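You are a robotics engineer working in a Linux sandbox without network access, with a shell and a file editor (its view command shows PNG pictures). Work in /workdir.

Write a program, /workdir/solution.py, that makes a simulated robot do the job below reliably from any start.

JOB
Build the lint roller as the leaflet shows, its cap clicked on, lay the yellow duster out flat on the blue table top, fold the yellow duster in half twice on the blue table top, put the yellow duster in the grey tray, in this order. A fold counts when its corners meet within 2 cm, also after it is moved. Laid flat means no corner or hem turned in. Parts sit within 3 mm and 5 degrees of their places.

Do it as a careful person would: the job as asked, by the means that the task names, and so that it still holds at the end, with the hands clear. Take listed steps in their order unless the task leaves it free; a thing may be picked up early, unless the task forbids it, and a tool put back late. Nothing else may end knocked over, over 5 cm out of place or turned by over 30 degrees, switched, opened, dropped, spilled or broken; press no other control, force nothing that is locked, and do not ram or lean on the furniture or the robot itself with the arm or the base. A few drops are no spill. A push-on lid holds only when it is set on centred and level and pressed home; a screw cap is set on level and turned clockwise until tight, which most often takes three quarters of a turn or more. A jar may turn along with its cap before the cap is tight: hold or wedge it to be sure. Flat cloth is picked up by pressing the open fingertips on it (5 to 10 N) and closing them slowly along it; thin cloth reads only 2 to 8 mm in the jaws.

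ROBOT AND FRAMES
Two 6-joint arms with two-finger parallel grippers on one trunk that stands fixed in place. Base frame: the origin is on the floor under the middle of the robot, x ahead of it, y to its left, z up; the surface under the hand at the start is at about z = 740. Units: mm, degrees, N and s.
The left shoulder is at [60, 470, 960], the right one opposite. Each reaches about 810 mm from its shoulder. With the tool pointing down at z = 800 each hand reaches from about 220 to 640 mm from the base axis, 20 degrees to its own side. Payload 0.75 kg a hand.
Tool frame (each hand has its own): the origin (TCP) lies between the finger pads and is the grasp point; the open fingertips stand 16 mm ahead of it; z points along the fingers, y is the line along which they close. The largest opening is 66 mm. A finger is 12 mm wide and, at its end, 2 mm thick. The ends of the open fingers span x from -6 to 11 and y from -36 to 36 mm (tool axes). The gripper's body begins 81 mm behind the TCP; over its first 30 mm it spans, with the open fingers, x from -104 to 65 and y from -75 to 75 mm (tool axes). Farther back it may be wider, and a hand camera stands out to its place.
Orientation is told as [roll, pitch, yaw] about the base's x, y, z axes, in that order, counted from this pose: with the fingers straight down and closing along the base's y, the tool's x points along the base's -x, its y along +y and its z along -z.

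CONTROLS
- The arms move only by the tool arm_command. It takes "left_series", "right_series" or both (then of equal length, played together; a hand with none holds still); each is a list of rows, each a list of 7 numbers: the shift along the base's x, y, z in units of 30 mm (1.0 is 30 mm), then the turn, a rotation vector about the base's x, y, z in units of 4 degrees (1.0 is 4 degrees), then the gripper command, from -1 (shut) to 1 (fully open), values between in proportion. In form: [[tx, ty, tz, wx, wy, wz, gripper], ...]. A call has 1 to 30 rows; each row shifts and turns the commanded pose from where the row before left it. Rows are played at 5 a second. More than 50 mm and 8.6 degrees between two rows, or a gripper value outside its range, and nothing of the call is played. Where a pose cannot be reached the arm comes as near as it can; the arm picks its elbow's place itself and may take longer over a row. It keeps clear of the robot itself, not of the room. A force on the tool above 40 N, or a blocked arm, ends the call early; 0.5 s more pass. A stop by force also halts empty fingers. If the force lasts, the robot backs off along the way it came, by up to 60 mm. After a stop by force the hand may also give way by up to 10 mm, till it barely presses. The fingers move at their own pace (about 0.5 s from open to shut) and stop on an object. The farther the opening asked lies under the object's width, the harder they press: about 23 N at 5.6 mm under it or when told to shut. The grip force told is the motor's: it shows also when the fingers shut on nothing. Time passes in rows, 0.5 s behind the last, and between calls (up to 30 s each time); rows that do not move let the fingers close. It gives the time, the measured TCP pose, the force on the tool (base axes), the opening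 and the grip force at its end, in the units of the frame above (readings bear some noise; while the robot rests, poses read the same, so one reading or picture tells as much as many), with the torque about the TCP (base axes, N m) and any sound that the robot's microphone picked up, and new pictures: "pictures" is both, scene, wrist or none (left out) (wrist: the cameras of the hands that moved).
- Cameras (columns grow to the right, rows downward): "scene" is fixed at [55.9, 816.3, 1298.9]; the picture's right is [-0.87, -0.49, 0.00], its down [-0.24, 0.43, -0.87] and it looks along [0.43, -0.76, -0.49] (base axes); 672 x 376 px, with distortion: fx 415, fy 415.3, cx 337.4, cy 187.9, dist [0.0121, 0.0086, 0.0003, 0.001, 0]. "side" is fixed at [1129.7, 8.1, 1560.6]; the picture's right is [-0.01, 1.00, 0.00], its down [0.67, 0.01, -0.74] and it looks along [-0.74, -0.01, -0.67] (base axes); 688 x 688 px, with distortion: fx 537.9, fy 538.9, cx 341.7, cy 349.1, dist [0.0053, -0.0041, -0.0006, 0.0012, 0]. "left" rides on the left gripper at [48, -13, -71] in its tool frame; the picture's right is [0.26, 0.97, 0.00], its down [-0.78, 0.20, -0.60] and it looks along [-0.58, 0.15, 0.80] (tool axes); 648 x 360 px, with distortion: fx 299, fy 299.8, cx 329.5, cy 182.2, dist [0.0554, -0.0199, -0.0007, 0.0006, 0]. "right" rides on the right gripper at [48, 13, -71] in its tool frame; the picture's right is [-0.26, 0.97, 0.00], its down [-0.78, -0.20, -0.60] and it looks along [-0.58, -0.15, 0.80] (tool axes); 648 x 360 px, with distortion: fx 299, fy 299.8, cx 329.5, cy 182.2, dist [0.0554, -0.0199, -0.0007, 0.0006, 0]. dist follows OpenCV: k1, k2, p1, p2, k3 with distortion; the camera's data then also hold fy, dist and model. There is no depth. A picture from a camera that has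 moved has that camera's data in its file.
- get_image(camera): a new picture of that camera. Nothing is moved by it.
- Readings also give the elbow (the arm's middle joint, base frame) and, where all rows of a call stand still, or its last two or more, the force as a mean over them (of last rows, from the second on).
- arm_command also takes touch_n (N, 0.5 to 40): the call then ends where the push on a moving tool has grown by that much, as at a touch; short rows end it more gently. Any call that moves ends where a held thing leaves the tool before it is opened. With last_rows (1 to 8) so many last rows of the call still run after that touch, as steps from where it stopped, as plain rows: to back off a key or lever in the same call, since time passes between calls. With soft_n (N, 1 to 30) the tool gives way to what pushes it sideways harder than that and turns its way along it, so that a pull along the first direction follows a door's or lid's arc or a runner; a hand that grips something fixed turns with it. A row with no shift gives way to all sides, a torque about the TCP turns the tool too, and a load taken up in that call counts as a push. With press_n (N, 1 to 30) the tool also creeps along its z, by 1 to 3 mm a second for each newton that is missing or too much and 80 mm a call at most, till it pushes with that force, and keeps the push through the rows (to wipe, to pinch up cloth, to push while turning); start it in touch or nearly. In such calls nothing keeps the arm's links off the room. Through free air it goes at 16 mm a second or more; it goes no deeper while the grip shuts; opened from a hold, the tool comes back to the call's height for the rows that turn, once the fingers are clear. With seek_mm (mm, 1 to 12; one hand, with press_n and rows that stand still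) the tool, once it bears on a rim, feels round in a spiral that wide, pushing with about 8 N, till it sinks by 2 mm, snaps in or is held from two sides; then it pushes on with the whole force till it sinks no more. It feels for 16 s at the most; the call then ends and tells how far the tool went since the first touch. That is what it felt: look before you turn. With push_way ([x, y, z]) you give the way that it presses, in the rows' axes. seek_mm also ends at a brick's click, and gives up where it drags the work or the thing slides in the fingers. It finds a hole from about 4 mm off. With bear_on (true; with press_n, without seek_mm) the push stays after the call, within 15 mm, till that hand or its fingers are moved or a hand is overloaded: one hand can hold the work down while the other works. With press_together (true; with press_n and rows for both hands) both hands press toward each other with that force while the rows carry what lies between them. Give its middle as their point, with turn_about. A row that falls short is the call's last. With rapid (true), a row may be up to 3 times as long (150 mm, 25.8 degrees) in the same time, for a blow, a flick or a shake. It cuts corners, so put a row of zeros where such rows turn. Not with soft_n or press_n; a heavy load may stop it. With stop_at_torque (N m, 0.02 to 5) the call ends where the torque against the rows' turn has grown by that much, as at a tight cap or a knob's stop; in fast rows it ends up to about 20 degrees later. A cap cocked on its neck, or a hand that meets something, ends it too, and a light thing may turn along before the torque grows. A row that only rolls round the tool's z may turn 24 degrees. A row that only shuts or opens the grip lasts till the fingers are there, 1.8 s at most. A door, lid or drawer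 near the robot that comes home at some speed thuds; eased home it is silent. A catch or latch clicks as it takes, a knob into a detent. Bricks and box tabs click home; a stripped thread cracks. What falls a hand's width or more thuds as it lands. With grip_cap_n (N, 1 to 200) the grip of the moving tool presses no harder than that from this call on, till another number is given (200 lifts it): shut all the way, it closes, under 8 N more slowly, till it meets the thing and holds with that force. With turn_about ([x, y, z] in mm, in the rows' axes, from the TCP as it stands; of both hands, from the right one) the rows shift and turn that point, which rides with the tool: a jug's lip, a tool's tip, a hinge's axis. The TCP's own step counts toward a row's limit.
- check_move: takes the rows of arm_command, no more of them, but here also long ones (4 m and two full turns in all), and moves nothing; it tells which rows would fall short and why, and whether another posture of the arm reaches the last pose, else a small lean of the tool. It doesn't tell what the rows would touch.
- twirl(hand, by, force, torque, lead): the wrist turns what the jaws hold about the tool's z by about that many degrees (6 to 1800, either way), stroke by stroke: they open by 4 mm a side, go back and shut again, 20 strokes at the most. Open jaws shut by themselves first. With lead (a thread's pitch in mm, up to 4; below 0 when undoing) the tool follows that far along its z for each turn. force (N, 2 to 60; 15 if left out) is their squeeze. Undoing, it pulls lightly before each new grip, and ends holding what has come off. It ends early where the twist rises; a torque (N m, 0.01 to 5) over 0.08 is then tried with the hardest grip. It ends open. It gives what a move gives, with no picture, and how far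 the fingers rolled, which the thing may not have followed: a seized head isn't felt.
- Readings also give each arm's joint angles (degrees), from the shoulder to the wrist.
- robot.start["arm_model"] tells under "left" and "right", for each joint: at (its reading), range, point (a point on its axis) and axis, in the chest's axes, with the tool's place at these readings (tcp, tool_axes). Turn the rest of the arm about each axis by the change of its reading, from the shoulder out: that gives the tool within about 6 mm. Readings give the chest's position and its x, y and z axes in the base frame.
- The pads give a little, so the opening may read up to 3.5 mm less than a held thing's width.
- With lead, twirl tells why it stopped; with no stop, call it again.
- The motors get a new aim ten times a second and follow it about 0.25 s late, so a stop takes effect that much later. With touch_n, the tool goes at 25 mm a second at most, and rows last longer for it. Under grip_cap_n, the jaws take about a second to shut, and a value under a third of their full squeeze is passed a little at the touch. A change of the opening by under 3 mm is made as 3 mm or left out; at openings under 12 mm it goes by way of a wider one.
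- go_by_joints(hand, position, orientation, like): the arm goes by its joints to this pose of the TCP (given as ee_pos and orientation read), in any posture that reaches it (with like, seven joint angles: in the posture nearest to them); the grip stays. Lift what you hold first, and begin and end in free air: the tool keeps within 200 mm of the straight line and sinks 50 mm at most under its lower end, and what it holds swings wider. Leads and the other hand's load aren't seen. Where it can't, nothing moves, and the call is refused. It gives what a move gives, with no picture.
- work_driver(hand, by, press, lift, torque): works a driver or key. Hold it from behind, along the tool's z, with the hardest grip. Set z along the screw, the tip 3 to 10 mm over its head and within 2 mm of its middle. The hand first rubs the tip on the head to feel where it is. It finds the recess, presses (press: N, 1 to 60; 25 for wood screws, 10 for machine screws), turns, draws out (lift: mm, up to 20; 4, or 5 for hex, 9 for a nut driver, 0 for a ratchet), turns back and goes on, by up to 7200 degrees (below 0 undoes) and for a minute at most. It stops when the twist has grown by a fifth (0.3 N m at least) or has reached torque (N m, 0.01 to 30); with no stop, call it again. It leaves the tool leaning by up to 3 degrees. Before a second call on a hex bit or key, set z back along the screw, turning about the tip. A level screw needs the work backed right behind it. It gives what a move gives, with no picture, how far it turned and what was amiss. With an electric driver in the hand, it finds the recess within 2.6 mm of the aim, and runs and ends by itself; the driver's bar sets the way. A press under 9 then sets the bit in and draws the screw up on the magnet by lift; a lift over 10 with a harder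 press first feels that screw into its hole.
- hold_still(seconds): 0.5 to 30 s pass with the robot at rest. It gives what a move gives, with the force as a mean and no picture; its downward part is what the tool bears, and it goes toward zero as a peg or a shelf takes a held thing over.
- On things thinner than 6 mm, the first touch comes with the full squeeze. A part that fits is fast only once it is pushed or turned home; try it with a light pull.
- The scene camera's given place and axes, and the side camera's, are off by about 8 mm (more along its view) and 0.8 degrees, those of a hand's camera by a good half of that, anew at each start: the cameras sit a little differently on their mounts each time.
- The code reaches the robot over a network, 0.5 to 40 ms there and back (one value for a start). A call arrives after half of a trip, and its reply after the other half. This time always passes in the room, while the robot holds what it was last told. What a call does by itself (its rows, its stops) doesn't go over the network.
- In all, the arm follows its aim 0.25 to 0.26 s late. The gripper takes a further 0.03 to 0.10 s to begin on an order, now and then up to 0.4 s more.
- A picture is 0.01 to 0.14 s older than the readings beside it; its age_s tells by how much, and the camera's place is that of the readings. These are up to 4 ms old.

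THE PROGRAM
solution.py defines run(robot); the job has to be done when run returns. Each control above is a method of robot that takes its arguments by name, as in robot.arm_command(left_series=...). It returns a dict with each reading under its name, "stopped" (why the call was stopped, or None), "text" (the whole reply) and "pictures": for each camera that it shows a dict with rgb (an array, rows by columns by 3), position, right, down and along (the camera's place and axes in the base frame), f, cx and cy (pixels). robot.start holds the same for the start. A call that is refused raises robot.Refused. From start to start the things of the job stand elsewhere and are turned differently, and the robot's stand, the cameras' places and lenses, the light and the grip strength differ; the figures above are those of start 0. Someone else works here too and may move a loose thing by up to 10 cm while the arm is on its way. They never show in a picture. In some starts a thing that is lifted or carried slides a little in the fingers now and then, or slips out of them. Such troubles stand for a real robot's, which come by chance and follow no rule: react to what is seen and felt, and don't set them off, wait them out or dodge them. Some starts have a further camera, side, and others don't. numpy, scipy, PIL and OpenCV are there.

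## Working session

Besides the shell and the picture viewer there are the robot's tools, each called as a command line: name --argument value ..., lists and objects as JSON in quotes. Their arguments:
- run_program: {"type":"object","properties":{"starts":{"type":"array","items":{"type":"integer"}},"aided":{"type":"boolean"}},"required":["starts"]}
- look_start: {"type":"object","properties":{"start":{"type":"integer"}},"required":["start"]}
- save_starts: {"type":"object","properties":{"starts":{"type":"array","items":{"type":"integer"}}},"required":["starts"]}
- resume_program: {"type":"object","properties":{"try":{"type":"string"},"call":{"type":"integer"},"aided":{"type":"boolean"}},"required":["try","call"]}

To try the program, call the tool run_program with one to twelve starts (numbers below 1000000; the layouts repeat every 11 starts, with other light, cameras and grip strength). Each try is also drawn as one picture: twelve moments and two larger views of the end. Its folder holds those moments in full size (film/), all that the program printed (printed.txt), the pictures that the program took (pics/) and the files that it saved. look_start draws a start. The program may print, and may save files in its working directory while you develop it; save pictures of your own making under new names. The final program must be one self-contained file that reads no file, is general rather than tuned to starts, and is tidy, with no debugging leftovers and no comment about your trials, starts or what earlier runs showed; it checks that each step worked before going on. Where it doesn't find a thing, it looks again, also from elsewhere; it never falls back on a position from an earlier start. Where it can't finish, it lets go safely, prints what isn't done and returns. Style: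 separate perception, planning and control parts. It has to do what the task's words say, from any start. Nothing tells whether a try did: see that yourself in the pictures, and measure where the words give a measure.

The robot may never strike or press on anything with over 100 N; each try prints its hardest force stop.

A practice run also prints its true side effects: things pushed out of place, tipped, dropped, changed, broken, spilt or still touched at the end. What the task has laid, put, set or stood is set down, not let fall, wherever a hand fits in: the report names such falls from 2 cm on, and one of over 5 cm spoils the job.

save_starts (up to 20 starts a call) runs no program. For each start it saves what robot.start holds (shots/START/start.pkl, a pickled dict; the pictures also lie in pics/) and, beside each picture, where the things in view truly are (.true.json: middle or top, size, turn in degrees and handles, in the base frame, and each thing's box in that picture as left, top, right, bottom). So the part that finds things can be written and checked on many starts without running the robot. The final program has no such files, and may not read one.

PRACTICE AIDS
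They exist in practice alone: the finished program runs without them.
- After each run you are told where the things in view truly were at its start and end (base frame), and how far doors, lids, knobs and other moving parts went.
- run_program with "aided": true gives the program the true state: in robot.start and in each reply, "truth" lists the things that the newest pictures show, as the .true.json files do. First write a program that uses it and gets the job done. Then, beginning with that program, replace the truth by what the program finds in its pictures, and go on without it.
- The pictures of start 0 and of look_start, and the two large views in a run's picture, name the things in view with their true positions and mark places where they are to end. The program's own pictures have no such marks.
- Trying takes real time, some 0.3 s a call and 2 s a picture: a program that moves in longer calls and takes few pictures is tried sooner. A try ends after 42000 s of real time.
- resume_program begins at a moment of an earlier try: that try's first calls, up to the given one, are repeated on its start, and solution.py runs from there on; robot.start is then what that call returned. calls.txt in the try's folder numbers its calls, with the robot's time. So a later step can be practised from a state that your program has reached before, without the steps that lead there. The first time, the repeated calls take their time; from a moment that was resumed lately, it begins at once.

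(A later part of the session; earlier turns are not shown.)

```bash
cd /workdir && for s in 77 79 82 84; do echo == $s; sed -n '/=FOLD2/,$p' runs/113_start$s/out.txt | grep -v "^\S* t=\S* rt=\S* \(tray\|closeup\)" | cut -c1-200 | sed -E 's/ t=[0-9]+ rt=[0-9]+//'; done; grep -l "scooped" runs/*/out.txt | while read f; do echo -n "$f "; grep -A1 "scooped\|=END\|packet turned" $f | grep -o "scooped [0-9.]*\|GAPS[^r]*" | tr '\n' ' '; echo; done
```

```text
== 77
[1018] =FOLD2 [[452, 5, 742], [448, 12, 741], [445, 15, 742], [449, 7, 743]] open 0.26 top 762.0 
[1018] GAPS [ 4.  4.  5.  8.  9. 12.] rel [[4, -5, 0], [0, 2, -1], [-4, 5, 0], [0, -3, 1]]
[1020] DONE 3
[1031] RECT (175.0, 175.0) sides [176.2 172.9 176.8 177.9] faults [5.7 3.6] [[452, 5, 742], [448, 12, 741], [445, 15, 742], [449, 7, 743]] open 0.26 top 762.0 
[1031] GAPS [ 4.  4.  5.  8.  9. 12.]
[1046] packet turned [[319, -10, 742], [312, -14, 741], [308, -16, 742], [317, -13, 743]] open 0.26 top 762.0 
[1046] GAPS [ 4.  4.  5.  8.  9. 13.] rel [[5, 3, 0], [-2, -1, -1], [-6, -3, 0], [3, 0, 1]]
[1051] RECT (175.0, 175.0) sides [177.7 175.4 174.7 176. ] faults [5.1 3.5] [[319, -10, 742], [312, -14, 741], [308, -16, 742], [317, -13, 743]] open 0.26 top 762.0 
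[1051] GAPS [ 4.  4.  5.  8.  9. 13.]
[1057] level right 3.3:-10
[1060]   gathered [3.4] [array([ 387.8, -162.4,  743.7])]
[1066] scooped 3.1 [[304, -17, 742], [298, -22, 741], [290, -33, 741], [300, -20, 743]] open 0.24 top 774.0 
[1066] GAPS [ 3.  5.  8. 14. 16. 21.] rel [[6, 6, 0], [0, 1, -1], [-8, -10, -1], [2, 3, 1]]
[1069] in [[297, -305, 746], [294, -307, 745], [279, -327, 745], [292, -308, 747]] open 0.25 top 789.0 
[1069] GAPS [ 2.  4.  6. 23. 25. 28.] rel [[6, 7, 0], [4, 5, -1], [-12, -15, -1], [2, 4, 1]]
[1076] RECT (175.0, 175.0) sides [172.1 171.8 194.1 179.2] faults [18.1 11.6] [[297, -304, 746], [295, -306, 745], [279, -325, 745], [292, -306, 747]] open 0.27 top 766.0 
[1076] GAPS [ 3.  3.  5. 23. 25. 28.]
[1076] INTRAY [[ -79.1  -93.5]
 [  91.4  -70.4]
 [  79.3  101. ]
 [-113.9   82.3]]
[1077] =END [[297, -304, 746], [295, -306, 745], [279, -325, 745], [292, -306, 747]] open 0.27 top 766.0 
[1077] GAPS [ 3.  3.  5. 23. 25. 28.] rel [[6, 6, 0], [4, 4, -1], [-12, -15, -1], [1, 4, 1]]
[1079] DONE 4
== 79
[1468] =FOLD2 [[506, 7, 753], [497, 12, 743], [502, 14, 745], [514, 5, 741]] open 0.25 top 764.0 
[1468] GAPS [ 5.  8.  8. 10. 15. 18.] rel [[1, -2, 8], [-8, 2, -2], [-3, 4, 0], [9, -4, -4]]
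[1470] DONE 3
[1481] RECT (175.0, 175.0) sides [178.1 171.5 178.  172.9] faults [12.7  6.1] [[506, 7, 753], [497, 12, 743], [502, 14, 745], [514, 5, 741]] open 0.25 top 764.0 
[1481] GAPS [ 5.  8.  8. 10. 15. 18.]
[1494] packet turned [[355, -20, 753], [351, -28, 743], [349, -23, 746], [358, -12, 741]] open 0.26 top 763.0 
[1494] GAPS [ 5.  7.  9.  9. 14. 17.] rel [[2, 1, 7], [-2, -7, -3], [-4, -2, 0], [5, 9, -5]]
[1499] RECT (175.0, 175.0) sides [177.5 174.7 170.  184.1] faults [7.9 5.7] [[355, -20, 753], [351, -28, 743], [349, -23, 746], [358, -12, 741]] open 0.26 top 763.0 
[1499] GAPS [ 5.  7.  9.  9. 14. 17.]
[1505] level right 3.3:15
[1508]   gathered [9.5] [array([ 439. , -166.1,  744.5])]
[1514] scooped 7.9 [[353, -17, 753], [349, -23, 743], [347, -19, 746], [356, -7, 741]] open 0.25 top 766.0 
[1514] GAPS [ 4.  6.  7. 10. 15. 17.] rel [[2, 0, 7], [-2, -6, -3], [-4, -2, 0], [5, 10, -5]]
[1517] in [[350, -304, 758], [351, -296, 747], [349, -293, 749], [353, -289, 749]] open 0.25 top 778.0 
[1517] GAPS [ 4.  6.  7.  8. 11. 15.] rel [[-1, -8, 7], [0, 0, -4], [-2, 2, -2], [2, 6, -2]]
[1524] RECT (175.0, 175.0) sides [176.4 174.8 173.3 181.6] faults [3.2 2.8] [[350, -304, 758], [351, -296, 747], [349, -294, 749], [353, -289, 749]] open 0.26 top 766.0 
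[1524] GAPS [ 3.  6.  7.  8. 10. 15.]
[1524] INTRAY [[-86.  -79.1]
 [ 90.3 -75. ]
 [ 87.2  99.8]
 [-86.  102.5]]
[1525] =END [[350, -304, 758], [351, -296, 747], [349, -294, 749], [353, -289, 749]] open 0.26 top 766.0 
[1525] GAPS [ 3.  6.  7.  8. 10. 15.] rel [[-1, -8, 7], [0, 0, -4], [-2, 2, -2], [2, 7, -2]]
[1527] DONE 4
== 82
[1361] =FOLD2 [[463, 4, 754], [464, 6, 747], [470, -5, 744], [472, -1, 745]] open 0.26 top 761.0 
[1361] GAPS [ 2.  4. 10. 11. 11. 13.] rel [[-4, 3, 6], [-3, 5, 0], [3, -6, -4], [5, -2, -2]]
[1363] DONE 3
[1374] RECT (175.0, 175.0) sides [177.3 171.7 182.  178.8] faults [7.  3.7] [[463, 4, 754], [464, 6, 747], [470, -5, 744], [472, -1, 745]] open 0.26 top 761.0 
[1374] GAPS [ 2.  4. 10. 11. 11. 13.]
[1389] packet turned [[278, 28, 755], [279, 31, 747], [289, 36, 744], [286, 38, 745]] open 0.27 top 762.0 
[1389] GAPS [ 3.  4. 10. 11. 13. 14.] rel [[-5, -5, 7], [-4, -2, -1], [6, 3, -4], [3, 5, -3]]
[1394] RECT (175.0, 175.0) sides [178.2 174.6 173.2 180.5] faults [8.4 2.8] [[278, 28, 755], [279, 31, 747], [289, 36, 744], [286, 38, 745]] open 0.27 top 762.0 
[1394] GAPS [ 3.  4. 10. 11. 13. 14.]
[1403] level right 4.2:-50 3.3:6
[1406]   gathered [4.6] [array([ 346.9, -121.8,  743.7])]
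[1412] scooped 3.8 [[267, 20, 753], [269, 23, 746], [279, 29, 744], [275, 30, 746]] open 0.23 top 776.0 
[1412] GAPS [ 4.  4.  9. 12. 13. 15.] rel [[-6, -6, 6], [-4, -2, -1], [6, 4, -3], [2, 4, -1]]
[1415] in [[230, -288, 757], [239, -272, 751], [246, -270, 750], [241, -271, 752]] open 0.23 top 794.0 
[1415] GAPS [ 2.  5.  7. 18. 20. 24.] rel [[-9, -13, 4], [0, 3, -2], [7, 5, -2], [2, 4, 0]]
[1422] RECT (175.0, 175.0) sides [172.5 172.4 186.6 176.2] faults [12.1  6.9] [[230, -286, 757], [239, -271, 751], [246, -269, 750], [241, -270, 752]] open 0.26 top 768.0 
[1422] GAPS [ 2.  5.  7. 17. 19. 23.]
[1422] INTRAY [[ -84.4  -99.4]
 [  86.8  -79. ]
 [  73.9   92.9]
 [-111.8   74.7]]
[1423] =END [[230, -286, 757], [239, -271, 751], [246, -269, 750], [241, -270, 752]] open 0.26 top 768.0 
[1423] GAPS [ 2.  5.  7. 17. 19. 23.] rel [[-9, -12, 4], [0, 3, -2], [7, 5, -2], [2, 4, 0]]
[1425] DONE 4
== 84
[963] =FOLD2 [[422, 1, 747], [419, -5, 746], [421, -2, 741], [406, 11, 752]] open 0.26 top 764.0 
[963] GAPS [ 3.  4.  7. 19. 20. 21.] rel [[5, 0, 0], [2, -6, 0], [4, -3, -6], [-11, 10, 6]]
[965] DONE 3
[976] RECT (175.0, 175.0) sides [169.2 179.8 174.8 184. ] faults [14.9  8.7] [[422, 1, 747], [419, -5, 746], [421, -2, 741], [406, 11, 752]] open 0.26 top 764.0 
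[976] GAPS [ 3.  4.  7. 19. 20. 21.]
[991] packet turned [[298, -125, 748], [305, -127, 746], [301, -126, 741], [291, -144, 752]] open 0.26 top 764.0 
[991] GAPS [ 3.  4.  7. 20. 21. 22.] rel [[-1, 6, 1], [6, 4, -1], [2, 4, -6], [-8, -14, 5]]
[996] RECT (175.0, 175.0) sides [181.  166.1 179.9 175.9] faults [13.3  7.7] [[298, -125, 748], [305, -127, 746], [301, -126, 741], [291, -144, 752]] open 0.26 top 764.0 
[996] GAPS [ 3.  4.  7. 20. 21. 22.]
[1006] level right 3.3:26 4.2:-47 3.6:11
[1009]   gathered [8.3] [array([ 388.1, -263.8,  743.5])]
[1015] scooped 6.8 [[291, -127, 748], [298, -126, 747], [294, -124, 741], [286, -145, 752]] open 0.24 top 778.0 
[1015] GAPS [ 4.  4.  7. 19. 22. 22.] rel [[-1, 4, 1], [6, 4, 0], [2, 6, -6], [-6, -14, 5]]
[1018] in [[316, -398, 754], [325, -394, 757], [319, -391, 745], [311, -410, 756]] open 0.24 top 786.0 
[1018] GAPS [ 7.  8. 10. 13. 21. 21.] rel [[-2, 0, 1], [7, 4, 4], [1, 7, -8], [-7, -12, 3]]
[1025] RECT (175.0, 175.0) sides [174.4 158.7 183.7 180.9] faults [8.2 5.3] [[316, -399, 754], [325, -395, 757], [318, -392, 745], [311, -411, 755]] open 0.25 top 772.0 
[1025] GAPS [ 7.  8. 10. 13. 20. 21.]
[1025] INTRAY [[-83.7 -82.8]
 [ 90.5 -75.3]
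 [105.9  82.7]
 [-77.1  97.9]]
[1026] =END [[316, -399, 754], [325, -395, 757], [318, -392, 745], [311, -411, 755]] open 0.25 top 772.0 
[1026] GAPS [ 7.  8. 10. 13. 20. 21.] rel [[-2, 0, 1], [8, 4, 4], [0, 7, -8], [-6, -12, 2]]
[1028] DONE 4
runs/032_start41/out.txt scooped  
runs/033_start41/out.txt scooped  
runs/034_start41/out.txt scooped  scooped  scooped  
runs/035_start41/out.txt scooped  scooped  scooped  
runs/039_start58/out.txt scooped  
runs/040_start58/out.txt scooped  
runs/086_start58/out.txt scooped 2.0 GAPS [ 1. 17. 17. 20. 21. 22.]  scooped 2.3 GAPS [ 1. 17. 18. 20. 21. 22.]  scooped 2.0 GAPS [ 0. 17. 17. 19. 19. 21.]  scooped 2.0 GAPS [ 1. 16. 17. 17. 17. 19.]  
runs/099_start58/out.txt GAPS [ 1.  8.  9. 17. 18. 22.]  scooped 6.6 GAPS [ 1.  8.  9. 17. 18. 21.]  
runs/100_start58/out.txt GAPS [ 4.  4.  7. 14. 18. 21.]  scooped 2.6 GAPS [ 3.  4.  7. 22. 25. 29.]  
runs/101_start58/out.txt GAPS [ 4.  6.  8. 10. 14. 17.]  scooped 3.6 GAPS [ 6.  8.  9. 10. 16. 19.]  
runs/102_start58/out.txt scooped 9.2 scooped 9.2 
runs/103_start58/out.txt scooped 3.6 scooped 3.6 
runs/107_start68/out.txt GAPS [ 4.  7.  9.  9. 12. 14.]  scooped 10.3 GAPS [ 4.  9. 10. 10. 12. 18.]  GAPS [ 3.  5.  5. 13. 14. 18.]  
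runs/113_start77/out.txt GAPS [ 4.  4.  5.  8.  9. 13.]  scooped 3.1 GAPS [ 3.  5.  8. 14. 16. 21.]  GAPS [ 3.  3.  5. 23. 25. 28.]  
runs/113_start79/out.txt GAPS [ 5.  7.  9.  9. 14. 17.]  scooped 7.9 GAPS [ 4.  6.  7. 10. 15. 17.]  GAPS [ 3.  6.  7.  8. 10. 15.]  
runs/113_start82/out.txt GAPS [ 3.  4. 10. 11. 13. 14.]  scooped 3.8 GAPS [ 4.  4.  9. 12. 13. 15.]  GAPS [ 2.  5.  7. 17. 19. 23.]  
runs/113_start84/out.txt GAPS [ 3.  4.  7. 20. 21. 22.]  scooped 6.8 GAPS [ 4.  4.  7. 19. 22. 22.]  GAPS [ 7.  8. 10. 13. 20. 21.]  
runs/113_start87/out.txt GAPS [  6.  78.  82. 124. 176. 182.]  scooped 10.1 GAPS [ 14.  78.  88. 130. 181. 182.]  GAPS [ 24.  80.  97. 130. 185. 189.]  
```

```bash
cd /workdir && grep -h "=FLAP" runs/113_start{77,79,82,84,87}/out.txt | sed -E 's/ t=[0-9]+ rt=[0-9]+//' | cut -c1-170; cat dev/tagpics.py
```

```text
[723]   =FLAP right [26.4 16.6] seen 21 0.097 w 1.7 h 11 moved [19.  1.] rel [[3.0, -10.0, 10.0]]
[745]   =FLAP left [30.9 15.4] seen 27 0.137 w 1.7 h 9 moved [16. -2.] rel [[1.0, -9.0, 26.0]]
[806]   =FLAP right [26.4 17. ] seen 31 0.14 w 1.9 h 11 moved [20.  2.] rel [[3.0, -13.0, 9.0]]
[830]   =FLAP left [29.8 16.8] seen 26 0.027 w 1.9 h 12 moved [14. -4.] rel [[2.0, -2.0, 19.0]]
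[944]   =FLAP right [32.4 24.5] seen 30 0.058 w 3.1 h 10 moved [19.  0.] rel []
[968]   =FLAP left [35.7 33.1] seen 32 0.113 w 2.4 h 7 moved [18.  2.] rel [[4.0, -25.0, 28.0], [4.0, -18.0, 30.0]]
[1028]   =FLAP right [36.8 28.9] seen 10 0.082 w 2.6 h 11 moved [18. -1.] rel [[-2.0, -17.0, -2.0]]
[1046]   =FLAP left [40.8 19.2] seen None 0.002 w 2.4 h 8 moved [20.  3.] rel [[-4.0, -22.0, 9.0]]
[1144]   =FLAP right [22.9 17.5] seen 34 0.043 w 2.1 h 12 moved [17.  2.] rel [[-2.0, -18.0, 8.0]]
[1162]   =FLAP left [28.1 13. ] seen 30 0.126 w 1.9 h 8 moved [20.  5.] rel [[-1.0, -6.0, -1.0]]
[1212]   =FLAP right [21.4 16.5] seen 30 0.101 w 2.1 h 9 moved [22.  1.] rel [[-3.0, -17.0, 10.0]]
[1233]   =FLAP left [27.9  6.2] seen 33 0.166 w 1.8 h 9 moved [18.  0.] rel [[-1.0, 1.0, -1.0]]
[1380]   =FLAP right [32.7 22.6] seen 27 0.103 w 4.8 h 9 moved [21.  3.] rel []
[1398]   =FLAP left [35.1 31.7] seen 19 0.153 w 8.6 h 8 moved [16.  1.] rel [[-8.0, -24.0, 4.0], [2.0, -7.0, 22.0]]
[588]   =FLAP right [26.  17.7] seen 30 0.133 w 1.9 h 9 moved [19. -0.] rel [[-8.0, -24.0, 8.0]]
[607]   =FLAP left [26.1 11.6] seen None 0.017 w 2.3 h 9 moved [19. -0.] rel [[-7.0, 8.0, -8.0]]
[702]   =FLAP right [27.3 18. ] seen None 0.002 w 2.1 h 11 moved [18. -0.] rel [[4.0, -13.0, -10.0]]
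[723]   =FLAP left [26.9 12.1] seen 17 0.188 w 1.5 h 11 moved [17.  2.] rel [[-6.0, -8.0, 12.0]]
[821]   =FLAP right [23.4 16.3] seen 29 0.084 w 1.9 h 10 moved [20.  3.] rel [[-16.0, -1.0, -9.0]]
[841]   =FLAP left [28.7 12.7] seen None 0.007 w 2.5 h 6 moved [20.  1.] rel [[7.0, 1.0, -5.0]]
[936]   =FLAP right [27.9 17.8] seen None 0.002 w 3.1 h 12 moved [18.  1.] rel [[-5.0, -3.0, 6.0], [43.0, -13.0, -9.0]]
[956]   =FLAP left [26.1 12.4] seen 25 0.186 w 1.9 h 11 moved [15.  1.] rel [[-6.0, -7.0, -2.0]]
[1054]   =FLAP right [26.2 15.8] seen 30 0.055 w 1.9 h 9 moved [19.  1.] rel [[-25.0, -1.0, 5.0]]
[1074]   =FLAP left [28.7 13. ] seen 31 0.12 w 2.1 h 9 moved [16. -1.] rel [[-7.0, -10.0, 2.0]]
[1143]   =FLAP right [26.7 16.5] seen 28 0.066 w 1.7 h 11 moved [20.  2.] rel [[-5.0, -14.0, 13.0]]
[1161]   =FLAP left [27.7 11. ] seen 37 0.143 w 2.5 h 11 moved [21.  2.] rel [[-6.0, -7.0, 2.0]]
[1293]   =FLAP right [34.4 23.8] seen 28 0.083 w 2.9 h 10 moved [21.  5.] rel []
[1311]   =FLAP left [33.8 27.5] seen 23 0.097 w 3.6 h 7 moved [20.  4.] rel [[-9.0, -24.0, 1.0], [-5.0, -6.0, 19.0]]
[517]   =FLAP right [25.7 17.8] seen 24 0.116 w 1.8 h 8 moved [22.  2.] rel [[-0.0, -13.0, 8.0]]
[539]   =FLAP left [29.4 12.8] seen 33 0.147 w 2.3 h 7 moved [18.  1.] rel [[-4.0, -9.0, -1.0]]
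[631]   =FLAP right [25.2 16.5] seen 23 0.138 w 7.5 h 8 moved [21.  1.] rel [[-1.0, -8.0, 3.0]]
[653]   =FLAP left [27.6 12.7] seen 26 0.18 w 1.8 h 7 moved [18.  4.] rel [[-4.0, -10.0, 3.0]]
[712]   =FLAP right [28.6 17.8] seen 25 0.088 w 1.8 h 9 moved [22.  1.] rel [[-1.0, -4.0, 16.0]]
[730]   =FLAP left [27.1 11.6] seen 27 0.18 w 2.1 h 6 moved [19.  2.] rel [[-4.0, -10.0, 3.0]]
[842]   =FLAP right [35.  22.7] seen 32 0.121 w 2.6 h 10 moved [23.  4.] rel []
[861]   =FLAP left [34.8 28. ] seen 32 0.071 w 3.1 h 8 moved [22.  2.] rel [[-4.0, -13.0, 12.0], [-3.0, -19.0, 11.0]]
[764]   =FLAP right [26.2 16. ] seen 29 0.121 w 1.8 h 9 moved [18.  1.] rel [[-8.0, -14.0, 9.0]]
[785]   =FLAP left [25.9 12.7] seen 28 0.092 w 2.4 h 6 moved [18.  1.] rel [[-6.0, 3.0, -1.0]]
[847]   =FLAP right [27. 18.] seen 30 0.117 w 1.8 h 10 moved [20.  0.] rel [[-9.0, -14.0, 11.0]]
[867]   =FLAP left [28.  10.1] seen 31 0.071 w 1.8 h 8 moved [18.  2.] rel [[-6.0, 4.0, -0.0]]
[1038]   =FLAP right [32.2 29.3] seen 24 0.084 w 2.2 h 10 moved [20.  1.] rel []
[1058]   =FLAP left [36.8 28.8] seen None 0.02 w 2.0 h 9 moved [15.  3.] rel [[-8.0, -19.0, 12.0], [9.0, 3.0, 2.0]]
import sys,glob,re; sys.path.insert(0,'/workdir/dev')
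from v import *
# usage: runglob tagregex cols [lo hi per run] [cams]
pat,key,cols=sys.argv[1],sys.argv[2],int(sys.argv[3]); sl=eval('np.s_['+(sys.argv[4] if len(sys.argv)>4 else ':')+']'); cams=(sys.argv[5] if len(sys.argv)>5 else 'left,right').split(',')
ims=[];lab=[]
for d in sorted(glob.glob(f'/workdir/runs/{pat}')):
    log=logof(d.split('/')[-1]); got=[]
    for k in cams:
        got+=[(log[i]['n'],c,p) for i,c,p in pics(log,k) if re.search(key,log[i]['tag'])]
    for n,c,p in sorted(got,key=lambda g:g[0])[sl]:
        im=np.asarray(p['rgb']); im=(255*(im[::-1,::-1]/255.)**0.7).astype(np.uint8) if c in('left','right') else im[150:450,80:620] if c=='side' else im
        ims.append(im); lab.append(f'{d.split("start")[1]}:{n}{c[0]}')
if len(sys.argv)>6: x0,y0,x1,y1=eval(sys.argv[6]); ims=[i[y0:y1,x0:x1] for i in ims]; w=1620//cols; mont(ims,cols=cols,labels=lab,size=(w,w*(y1-y0)//(x1-x0))); sys.exit()
w=1620//cols; mont(ims,cols=cols,labels=lab,size=(w,w*5//9)); print(lab)
```

```bash
cd /workdir && cat dev/x_t1.py; for r in 099 100 101 102 103; do echo == $r; grep -a "GAPS\|>>\|scooped\|gathered" runs/${r}_start58/out.txt | sed -E 's/ t=[0-9]+ rt=[0-9]+//' | cut -c1-150 | tail -12; done
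```

```text
def main(rig,spy):
    V=dict(ck='101_start58/ck_fold2',centre=(380,-125),H=62,flap=49,open=62,path=None,pace=10); V.update(VARIANT); globals().update({k:v for k,v in V.items() if k.isupper()})
    restore(rig,f'/workdir/runs/{V["ck"]}.pkl'); FLAPS[4]=V['flap']; EDGE_OPENINGS[4]=V['open']; H=V['H']
    tray=rig.scene.tray; way=-tray.R[:2,1]
    corners = look_at_rectangle(rig, np.array(V['centre']), (CLOTH_SIZE / 2,) * 2, CLOTH_Z + 6)
    inward = unit(side_along(corners, -way))
    pose = stance_at(rig, "right", corners[np.argsort(corners @ inward)[:2]].mean(0), inward, 4, heading(inward) - 90)
    rig.travel("right", pose.shifted(50 * UP), opening=EDGE_OPENINGS[4])
    touch_down(rig, {"right": pose}, 16); level(rig, "right")
    def g(tag):
        c=duster(rig,tag=tag); note('=REL',tag[:30],(c-c[2])[[0,1,3]].round().astype(int).tolist(),'max',np.max(norm(c[:,None,:2]-c[None,:,:2])).round())
    g('pressed'); gather(rig, {"right": scooping(rig.pose("right"), inward, 4)}, FIRM_PRESS); rig.look('right'); g(f'scooped {rig.width("right")}')
    first, last = rig.tips("right")[:2], tray.p[:2] + (CLOTH_SIZE / 4 - FLAPS[4] + 12) * way
    L=norm(last-first); note('L',L); way=unit(last-first)
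    for s,h in V['path'] or [(15,35),(45,H),(130,H),(-110,H),(-60,(H+20)/2),(-0.1,20)]:
        rig.lead({"right":[stop(*(first+(s%L)*way),TABLE_Z+h,heading(way)+90)]},V['pace'],rest=0); g(f'{s},{h}')
    release(rig,['right']); park(rig,['right']); g('end')
== 099
[850]   gathered [6.6] [array([ 305.8, -101.7,  741.8])]
[870]   gathered [8.6] [array([311.5,   0.1, 742.1])]
[921] GAPS [ 1.  8.  9. 19. 20. 23.] rel [[-13, 8, 3], [5, 0, -3], [4, 0, -1], [3, -8, 1]]
[932] GAPS [ 1.  8.  9. 19. 20. 23.]
[947] GAPS [ 1.  8.  9. 17. 18. 22.] rel [[-7, -12, 2], [0, 5, -2], [-1, 4, -1], [8, 4, 1]]
[952] GAPS [ 1.  8.  9. 17. 18. 22.]
[969]   gathered [8.9] [array([ 382.8, -167.3,  741.9])]
[975] scooped 6.6 [[292, -38, 747], [298, -21, 742], [297, -22, 744], [306, -22, 745]] open 0.24 top 769.0 
[975] GAPS [ 1.  8.  9. 17. 18. 21.] rel [[-6, -12, 2], [0, 5, -2], [-1, 4, 0], [8, 4, 0]]
[978] GAPS [ 3.  9.  9. 19. 22. 23.] rel [[-8, -14, 2], [0, 7, -2], [-1, 4, -1], [8, 2, 0]]
[996] GAPS [ 2.  9.  9. 28. 29. 30.]
[997] GAPS [ 2.  9.  9. 28. 29. 30.] rel [[-9, -19, 1], [1, 9, -2], [0, 7, -1], [9, 4, 1]]
== 100
[856]   gathered [10.6] [array([ 311.2, -102.1,  741.7])]
[875]   gathered [3.3] [array([311.9,   5.4, 742.8])]
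[913] GAPS [ 3.  5.  8. 13. 16. 21.] rel [[-12, 4, 4], [0, 0, -2], [8, -4, 0], [4, -1, -2]]
[924] GAPS [ 3.  5.  8. 13. 16. 21.]
[939] GAPS [ 4.  4.  7. 14. 18. 21.] rel [[-5, -12, 4], [1, 1, -2], [4, 7, 0], [1, 5, -1]]
[944] GAPS [ 4.  4.  7. 14. 18. 21.]
[963]   gathered [3.0] [array([ 383.9, -168.3,  742.5])]
[969] scooped 2.6 [[302, -31, 746], [310, -11, 742], [314, -5, 743], [311, -8, 743]] open 0.24 top 787.0 
[969] GAPS [ 3.  4.  7. 22. 25. 29.] rel [[-7, -17, 2], [1, 3, -2], [5, 9, 0], [2, 6, 0]]
[972] GAPS [ 1.  2.  4. 33. 34. 36.] rel [[-6, -25, 2], [2, 8, -2], [3, 10, 0], [1, 7, -1]]
[979] GAPS [ 2.  2.  4. 32. 33. 35.]
[980] GAPS [ 2.  2.  4. 32. 33. 35.] rel [[-6, -24, 2], [2, 8, -2], [4, 10, 0], [0, 7, -1]]
== 101
[861]   gathered [6.6] [array([309.4, -96. , 741.7])]
[881]   gathered [3.3] [array([321.4,   4.6, 742.5])]
[919] GAPS [ 4.  5.  8. 10. 14. 18.] rel [[-1, 4, 4], [-2, -10, -3], [-1, 0, -1], [3, 7, 0]]
[930] GAPS [ 4.  5.  8. 10. 14. 18.]
[944] GAPS [ 4.  6.  8. 10. 14. 17.] rel [[-4, -2, 4], [10, -1, -3], [0, -1, -1], [-7, 3, 0]]
[949] GAPS [ 4.  6.  8. 10. 14. 17.]
[963]   gathered [4.0] [array([ 388.5, -158.5,  742.2])]
[969] scooped 3.6 [[288, -47, 748], [302, -40, 741], [292, -42, 742], [283, -41, 743]] open 0.22 top 783.0 
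[969] GAPS [ 6.  8.  9. 10. 16. 19.] rel [[-3, -4, 4], [11, 2, -2], [1, 0, -2], [-8, 2, 0]]
[972] GAPS [11. 12. 12. 14. 23. 26.] rel [[-7, -9, 1], [14, 6, -2], [3, 1, 0], [-9, 2, 0]]
[979] GAPS [10. 11. 12. 13. 22. 25.]
[980] GAPS [10. 11. 12. 13. 22. 25.] rel [[-8, -8, 1], [14, 6, -2], [2, 1, 0], [-8, 2, 0]]
== 102
[923] GAPS [ 4.  6.  8. 10. 14. 17.]
[934]   gathered [9.6] [array([ 388.7, -175.3,  741.9])]
[940] scooped 9.2 [[283, -44, 748], [298, -37, 741], [288, -39, 743], [280, -38, 744]] open 0.25 top 768.0 
[940] =REL scooped 9.2 [[-5, -5, 5], [10, 2, -2], [-8, 1, 1]] max 18.0
== 103
[923] GAPS [ 4.  6.  8. 10. 14. 17.]
[932]   gathered [9.6] [array([ 387.2, -183.6,  742. ])]
[938] scooped 3.6 [[310, -33, 748], [324, -28, 741], [314, -28, 743], [306, -25, 744]] open 0.25 top 777.0 
[938] =REL scooped 3.6 [[-4, -5, 5], [10, 0, -2], [-8, 3, 1]] max 18.0
```

```bash
cd /workdir && python3 dev/tagpics.py '113_start[78][7924]' 'put_in_tray/look|put_in_tray/closeup/gaze' 3 : right
```

```text
['77:1048r', '77:1050r', '77:1058r', '77:1065r', '77:1073r', '77:1075r', '77:1079r', '79:1496r', '79:1498r', '79:1506r', '79:1513r', '79:1521r', '79:1523r', '79:1527r', '82:1391r', '82:1393r', '82:1404r', '82:1411r', '82:1419r', '82:1421r', '82:1425r', '84:993r', '84:995r', '84:1007r', '84:1014r', '84:1022r', '84:1024r', '84:1028r', '87:1152r', '87:1154r', '87:1164r', '87:1171r', '87:1179r', '87:1181r', '87:1185r']
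```

View /workdir/view/m.png

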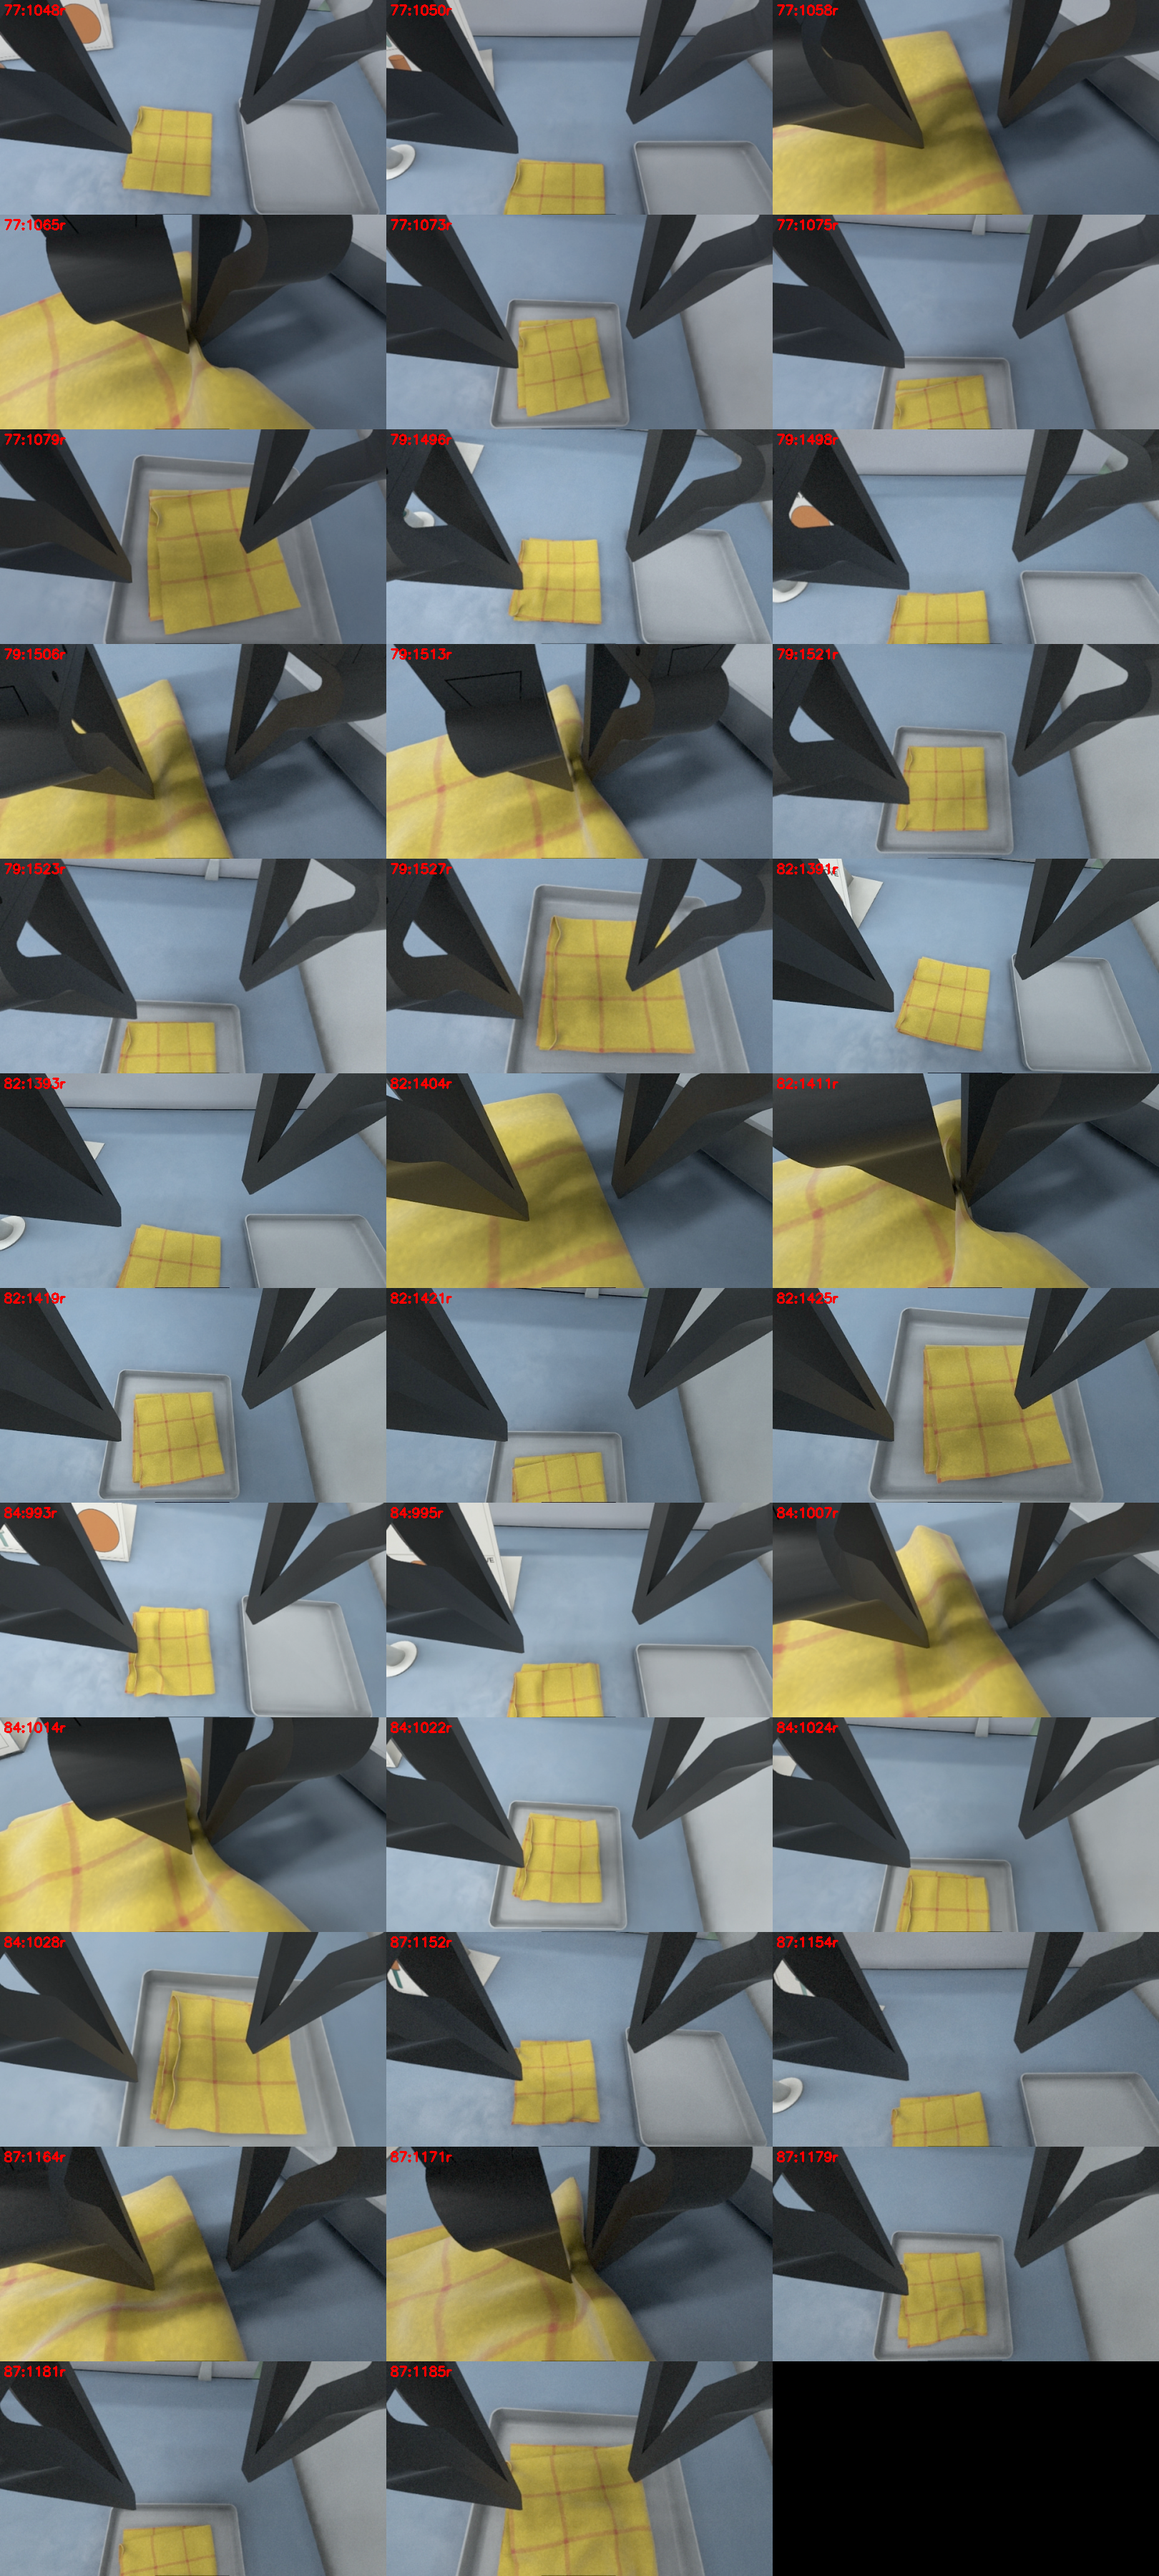

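```bash
cd /workdir && for r in 102 103; do echo == $r; grep -a "=REL\|gathered" runs/${r}_start58/out.txt | sed -E 's/ t=[0-9]+ rt=[0-9]+//' | cut -c1-150 | tail -12; done; sed -n '/checkpoint flat/,/=FOLD1/p' runs/113_start87/out.txt | sed -E 's/ t=[0-9]+ rt=[0-9]+//; s/array//g' | cut -c1-210
```

```text
== 102
[932] =REL pressed [[-4, -1, 5], [11, 0, -2], [-7, 4, 1]] max 18.0
[934]   gathered [9.6] [array([ 388.7, -175.3,  741.9])]
[940] =REL scooped 9.2 [[-5, -5, 5], [10, 2, -2], [-8, 1, 1]] max 18.0
[942] =REL 15,35 [[-5, -6, 4], [10, 2, -2], [-9, 2, 1]] max 19.0
[944] =REL 45,110 [[-5, -8, 3], [10, 1, -2], [-9, 2, 1]] max 19.0
[946] =REL 130,110 [[-5, -8, 2], [11, 0, -1], [-8, 2, 1]] max 19.0
[948] =REL -110,110 [[-6, -11, 9], [11, 0, 0], [-8, 2, 0]] max 20.0
[950] =REL -60,65.0 [[-10, -10, -5], [10, 0, -3], [-9, 0, 4]] max 22.0
[952] =REL -0.1,20 [[-10, -15, 1], [10, -1, -2], [-9, 0, 1]] max 24.0
[956] =REL end [[-10, -14, 1], [10, -1, -2], [-9, 1, 1]] max 24.0
== 103
[930] =REL pressed [[-4, -1, 5], [11, -1, -2], [-7, 3, 1]] max 18.0
[932]   gathered [9.6] [array([ 387.2, -183.6,  742. ])]
[938] =REL scooped 3.6 [[-4, -5, 5], [10, 0, -2], [-8, 3, 1]] max 18.0
[940] =REL 12,25 [[-4, -5, 4], [11, 0, -2], [-7, 3, 1]] max 18.0
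[942] =REL 40,47 [[-5, -4, 4], [10, 1, -2], [-7, 3, 1]] max 17.0
[944] =REL 130,47 [[-5, -4, 5], [11, 0, -2], [-7, 4, 1]] max 18.0
[946] =REL -110,44 [[-6, -5, 4], [11, 1, 0], [-7, 3, 0]] max 18.0
[948] =REL -60,36 [[-5, -2, 2], [9, 0, -1], [-7, 2, 6]] max 16.0
[950] =REL -25,26 [[-7, -7, 3], [9, 1, -1], [-8, 2, 1]] max 18.0
[952] =REL -0.1,18 [[-7, -7, 2], [9, 0, -2], [-8, 1, 1]] max 17.0
[956] =REL end [[-7, -7, 3], [9, 0, -1], [-8, 2, 1]] max 17.0
[808] checkpoint flat
[808] [416.6 -65.6]
[808] DONE 2
[815] RECT (350.0, 350.0) sides [347.9 358.1 353.2 351.4] faults [9.1 6.8] [[582, 105, 741], [579, -242, 746], [227, -242, 745], [243, 93, 741]] open 0.97 top 752.0 
[815] GAPS [335. 339. 347. 352. 474. 496.]
[826] drawn ahead [[596, 107, 741], [592, -233, 746], [271, -246, 743], [284, 95, 741]] open 0.89 top 761.0 
[828]   corner right [ 278.  -240.3] [ 279.5 -243.8]
[836] level right -1.8:16 -0.9:-49 -1.3:-29 -1.6:-2
[837]   corner right [ 279.5 -243.8] [ 282.5 -241.3]
[838] pressed [ 287.5 -223.3  743.2] [[596, 107, 741], [592, -233, 746], [274, -242, 741], [284, 95, 741]] open 0.88 top 761.0 
[840]   gathered [2.0] [([ 306.5, -225.1,  744. ])]
[847] shut [ 303.7 -223.8  750.1] [[595, 107, 741], [592, -233, 746], [295, -238, 761], [264, 83, 741]] open 0.89 top 763.0 
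[847]   =FLAP right [27. 18.] seen 30 0.117 w 1.8 h 10 moved [20.  0.] rel [[-9.0, -14.0, 11.0]]
[849]   corner left [275.7 101.5] [265.2  92.5]
[856] level left 1.4:21 2.2:-44 1.7:1
[857]   corner left [265.2  92.5] [266.7  89. ]
[858] pressed [272.7  78.9 741.7] [[595, 107, 741], [592, -233, 746], [297, -237, 761], [261, 82, 741]] open 0.89 top 763.0 
[860]   gathered [2.0] [([290.7,  78.3, 741.9])]
[867] shut [288.3  78.4 748.3] [[595, 107, 741], [592, -233, 746], [298, -236, 761], [282, 74, 748]] open 0.89 top 763.0 
[867]   =FLAP left [28.  10.1] seen 31 0.071 w 1.8 h 8 moved [18.  2.] rel [[-6.0, 4.0, -0.0]]
[868] checkpoint upright1
[868] Line(centre=([297.4, -72. ]), angle=np.float32(90.0), span=np.float64(317.84270278553095)) {'right': np.float64(29.833333333333336), 'left': np.float64(30.833333333333336)} {'right': np.float64(18.0274146
[869] upright [[463, 88, 741], [454, -255, 746], [266, -246, 872], [268, 82, 861]] open 0.59 top 874.0 
[871]   far corner [470.  97.] [ 470. -249.] -> [470.  97.] [ 464.5 -255. ]
[874]   far corner [470.  97.] [ 464.5 -255. ] -> [470.  97.] [ 464.5 -255. ]
[877]   far corner [470.  97.] [ 464.5 -255. ] -> [470.  97.] [ 464.5 -255. ]
[882] landed [434.9  78.4 750. ] [ 432.2 -237.5  750.2] [435.   80.4] [ 430.9 -237.4] [[465, 94, 741], [459, -257, 747], [424, -252, 761], [428, 70, 750]] open 0.48 top 761.0 
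[883]   =RED left 11.5 0.139 flap 34.8 miss 12.0 lat None 0.0 None
[885]   =RED right 47.5 0.101 flap 33.8 miss -22.1 lat None 0.006 None
[889]   far corner [470.  97.] [ 464.5 -255. ] -> [473.5  99.5] [ 470.5 -254.6]
[892]   far corner [473.5  99.5] [ 470.5 -254.6] -> [472.5  99.5] [ 471.5 -253.6]
[895]   far corner [472.5  99.5] [ 471.5 -253.6] -> [472.5  99.5] [ 471.5 -253.6]
[900] landed [429.1  80.  752.7] [ 458.1 -236.1  749.3] [428.   81.2] [ 458.4 -235.2] [[471, 88, 741], [470, -253, 744], [451, -250, 760], [423, 72, 752]] open 0.46 top 763.0 
[901]   =RED left 5.5 0.131 flap 46.3 miss 9.5 lat None 0.001 None
[903]   =RED right 3.5 0.078 flap 11.3 miss 40.9 lat None 0.003 None
[907]   far corner [472.5  99.5] [ 471.5 -253.6] -> [474.5 101.5] [ 478.  -254.1]
[910]   far corner [474.5 101.5] [ 478.  -254.1] -> [474. 101.] [ 478.  -253.6]
[913]   far corner [474. 101.] [ 478.  -253.6] -> [474.5 101.5] [ 479.  -253.1]
[918] landed [421.3  81.4 750.7] [ 424.7 -235.   750.8] [421.8  82.4] [ 424.  -235.4] [[468, 91, 741], [471, -252, 746], [417, -249, 762], [415, 73, 750]] open 0.49 top 762.0 
[919]   =RED left 2.0 0.144 flap 52.8 miss 1.7 lat None 0.0 None
[921]   =RED right -2.5 0.069 flap 54.8 miss 6.5 lat 35.5 0.034 -4.4
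[925]   far corner [474.5 101.5] [ 479.  -253.1] -> [469.5 101.9] [ 479.  -253.6]
[928]   far corner [469.5 101.9] [ 479.  -253.6] -> [469.5 102.4] [ 479.5 -253.1]
[931]   far corner [469.5 102.4] [ 479.5 -253.1] -> [470.  102.4] [ 480.  -253.1]
[936] landed [414.4  81.1 751.3] [ 419.7 -235.4  751.3] [414.   81.9] [ 418.9 -235.9] [[464, 92, 741], [472, -251, 746], [412, -250, 763], [408, 73, 751]] open 0.49 top 763.0 
[937]   =RED left -1.0 0.106 flap 56.3 miss 3.3 lat None 0.0 None
[939]   =RED right -3.0 0.078 flap 60.8 miss 2.0 lat 34.5 0.059 -4.3
[944] opened [([438.6,  83. , 749.8]), ([ 442.8, -235.9,  749.8])] [[464, 92, 741], [473, -250, 746], [419, -255, 771], [410, 67, 764]] open 0.49 top 771.0 
[947] swept [([457.1,  80.9, 749.9]), ([ 462.8, -234.1,  750.5])] [[467, 91, 741], [476, -249, 746], [448, -246, 770], [432, 55, 751]] open 0.49 top 771.0 
[961] pinned [([433.2,  83.8, 743.5]), ([ 438.7, -241.9,  746.9])] [np.True_, np.True_] [[470, 89, 741], [479, -247, 746], [404, -252, 748], [429, 56, 754]] open 0.49 top 761.0 
[965] ironed [([453.6,  83.3, 745.3]), ([ 462.5, -239.1,  748.5])] [[465, 86, 741], [476, -245, 745], [401, -250, 749], [427, 54, 753]] open 0.49 top 762.0 
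[972] checkpoint fold1
[972] [387.5 -77.8]
[973] =FOLD1 [[466, 90, 741], [476, -248, 746], [401, -250, 756], [427, 56, 757]] open 0.49 top 764.0 
```

```bash
cd /workdir && python3 dev/tagpics.py '113_start87' 'fold/lay_on/look|fold/lay_on/land/duster|fold/duster' 4 0:12 left,right,side,scene
```

```text
['87:869s', '87:882s', '87:883l', '87:884l', '87:885r', '87:886r', '87:900s', '87:901l', '87:902l', '87:903r', '87:904r', '87:918s']
```

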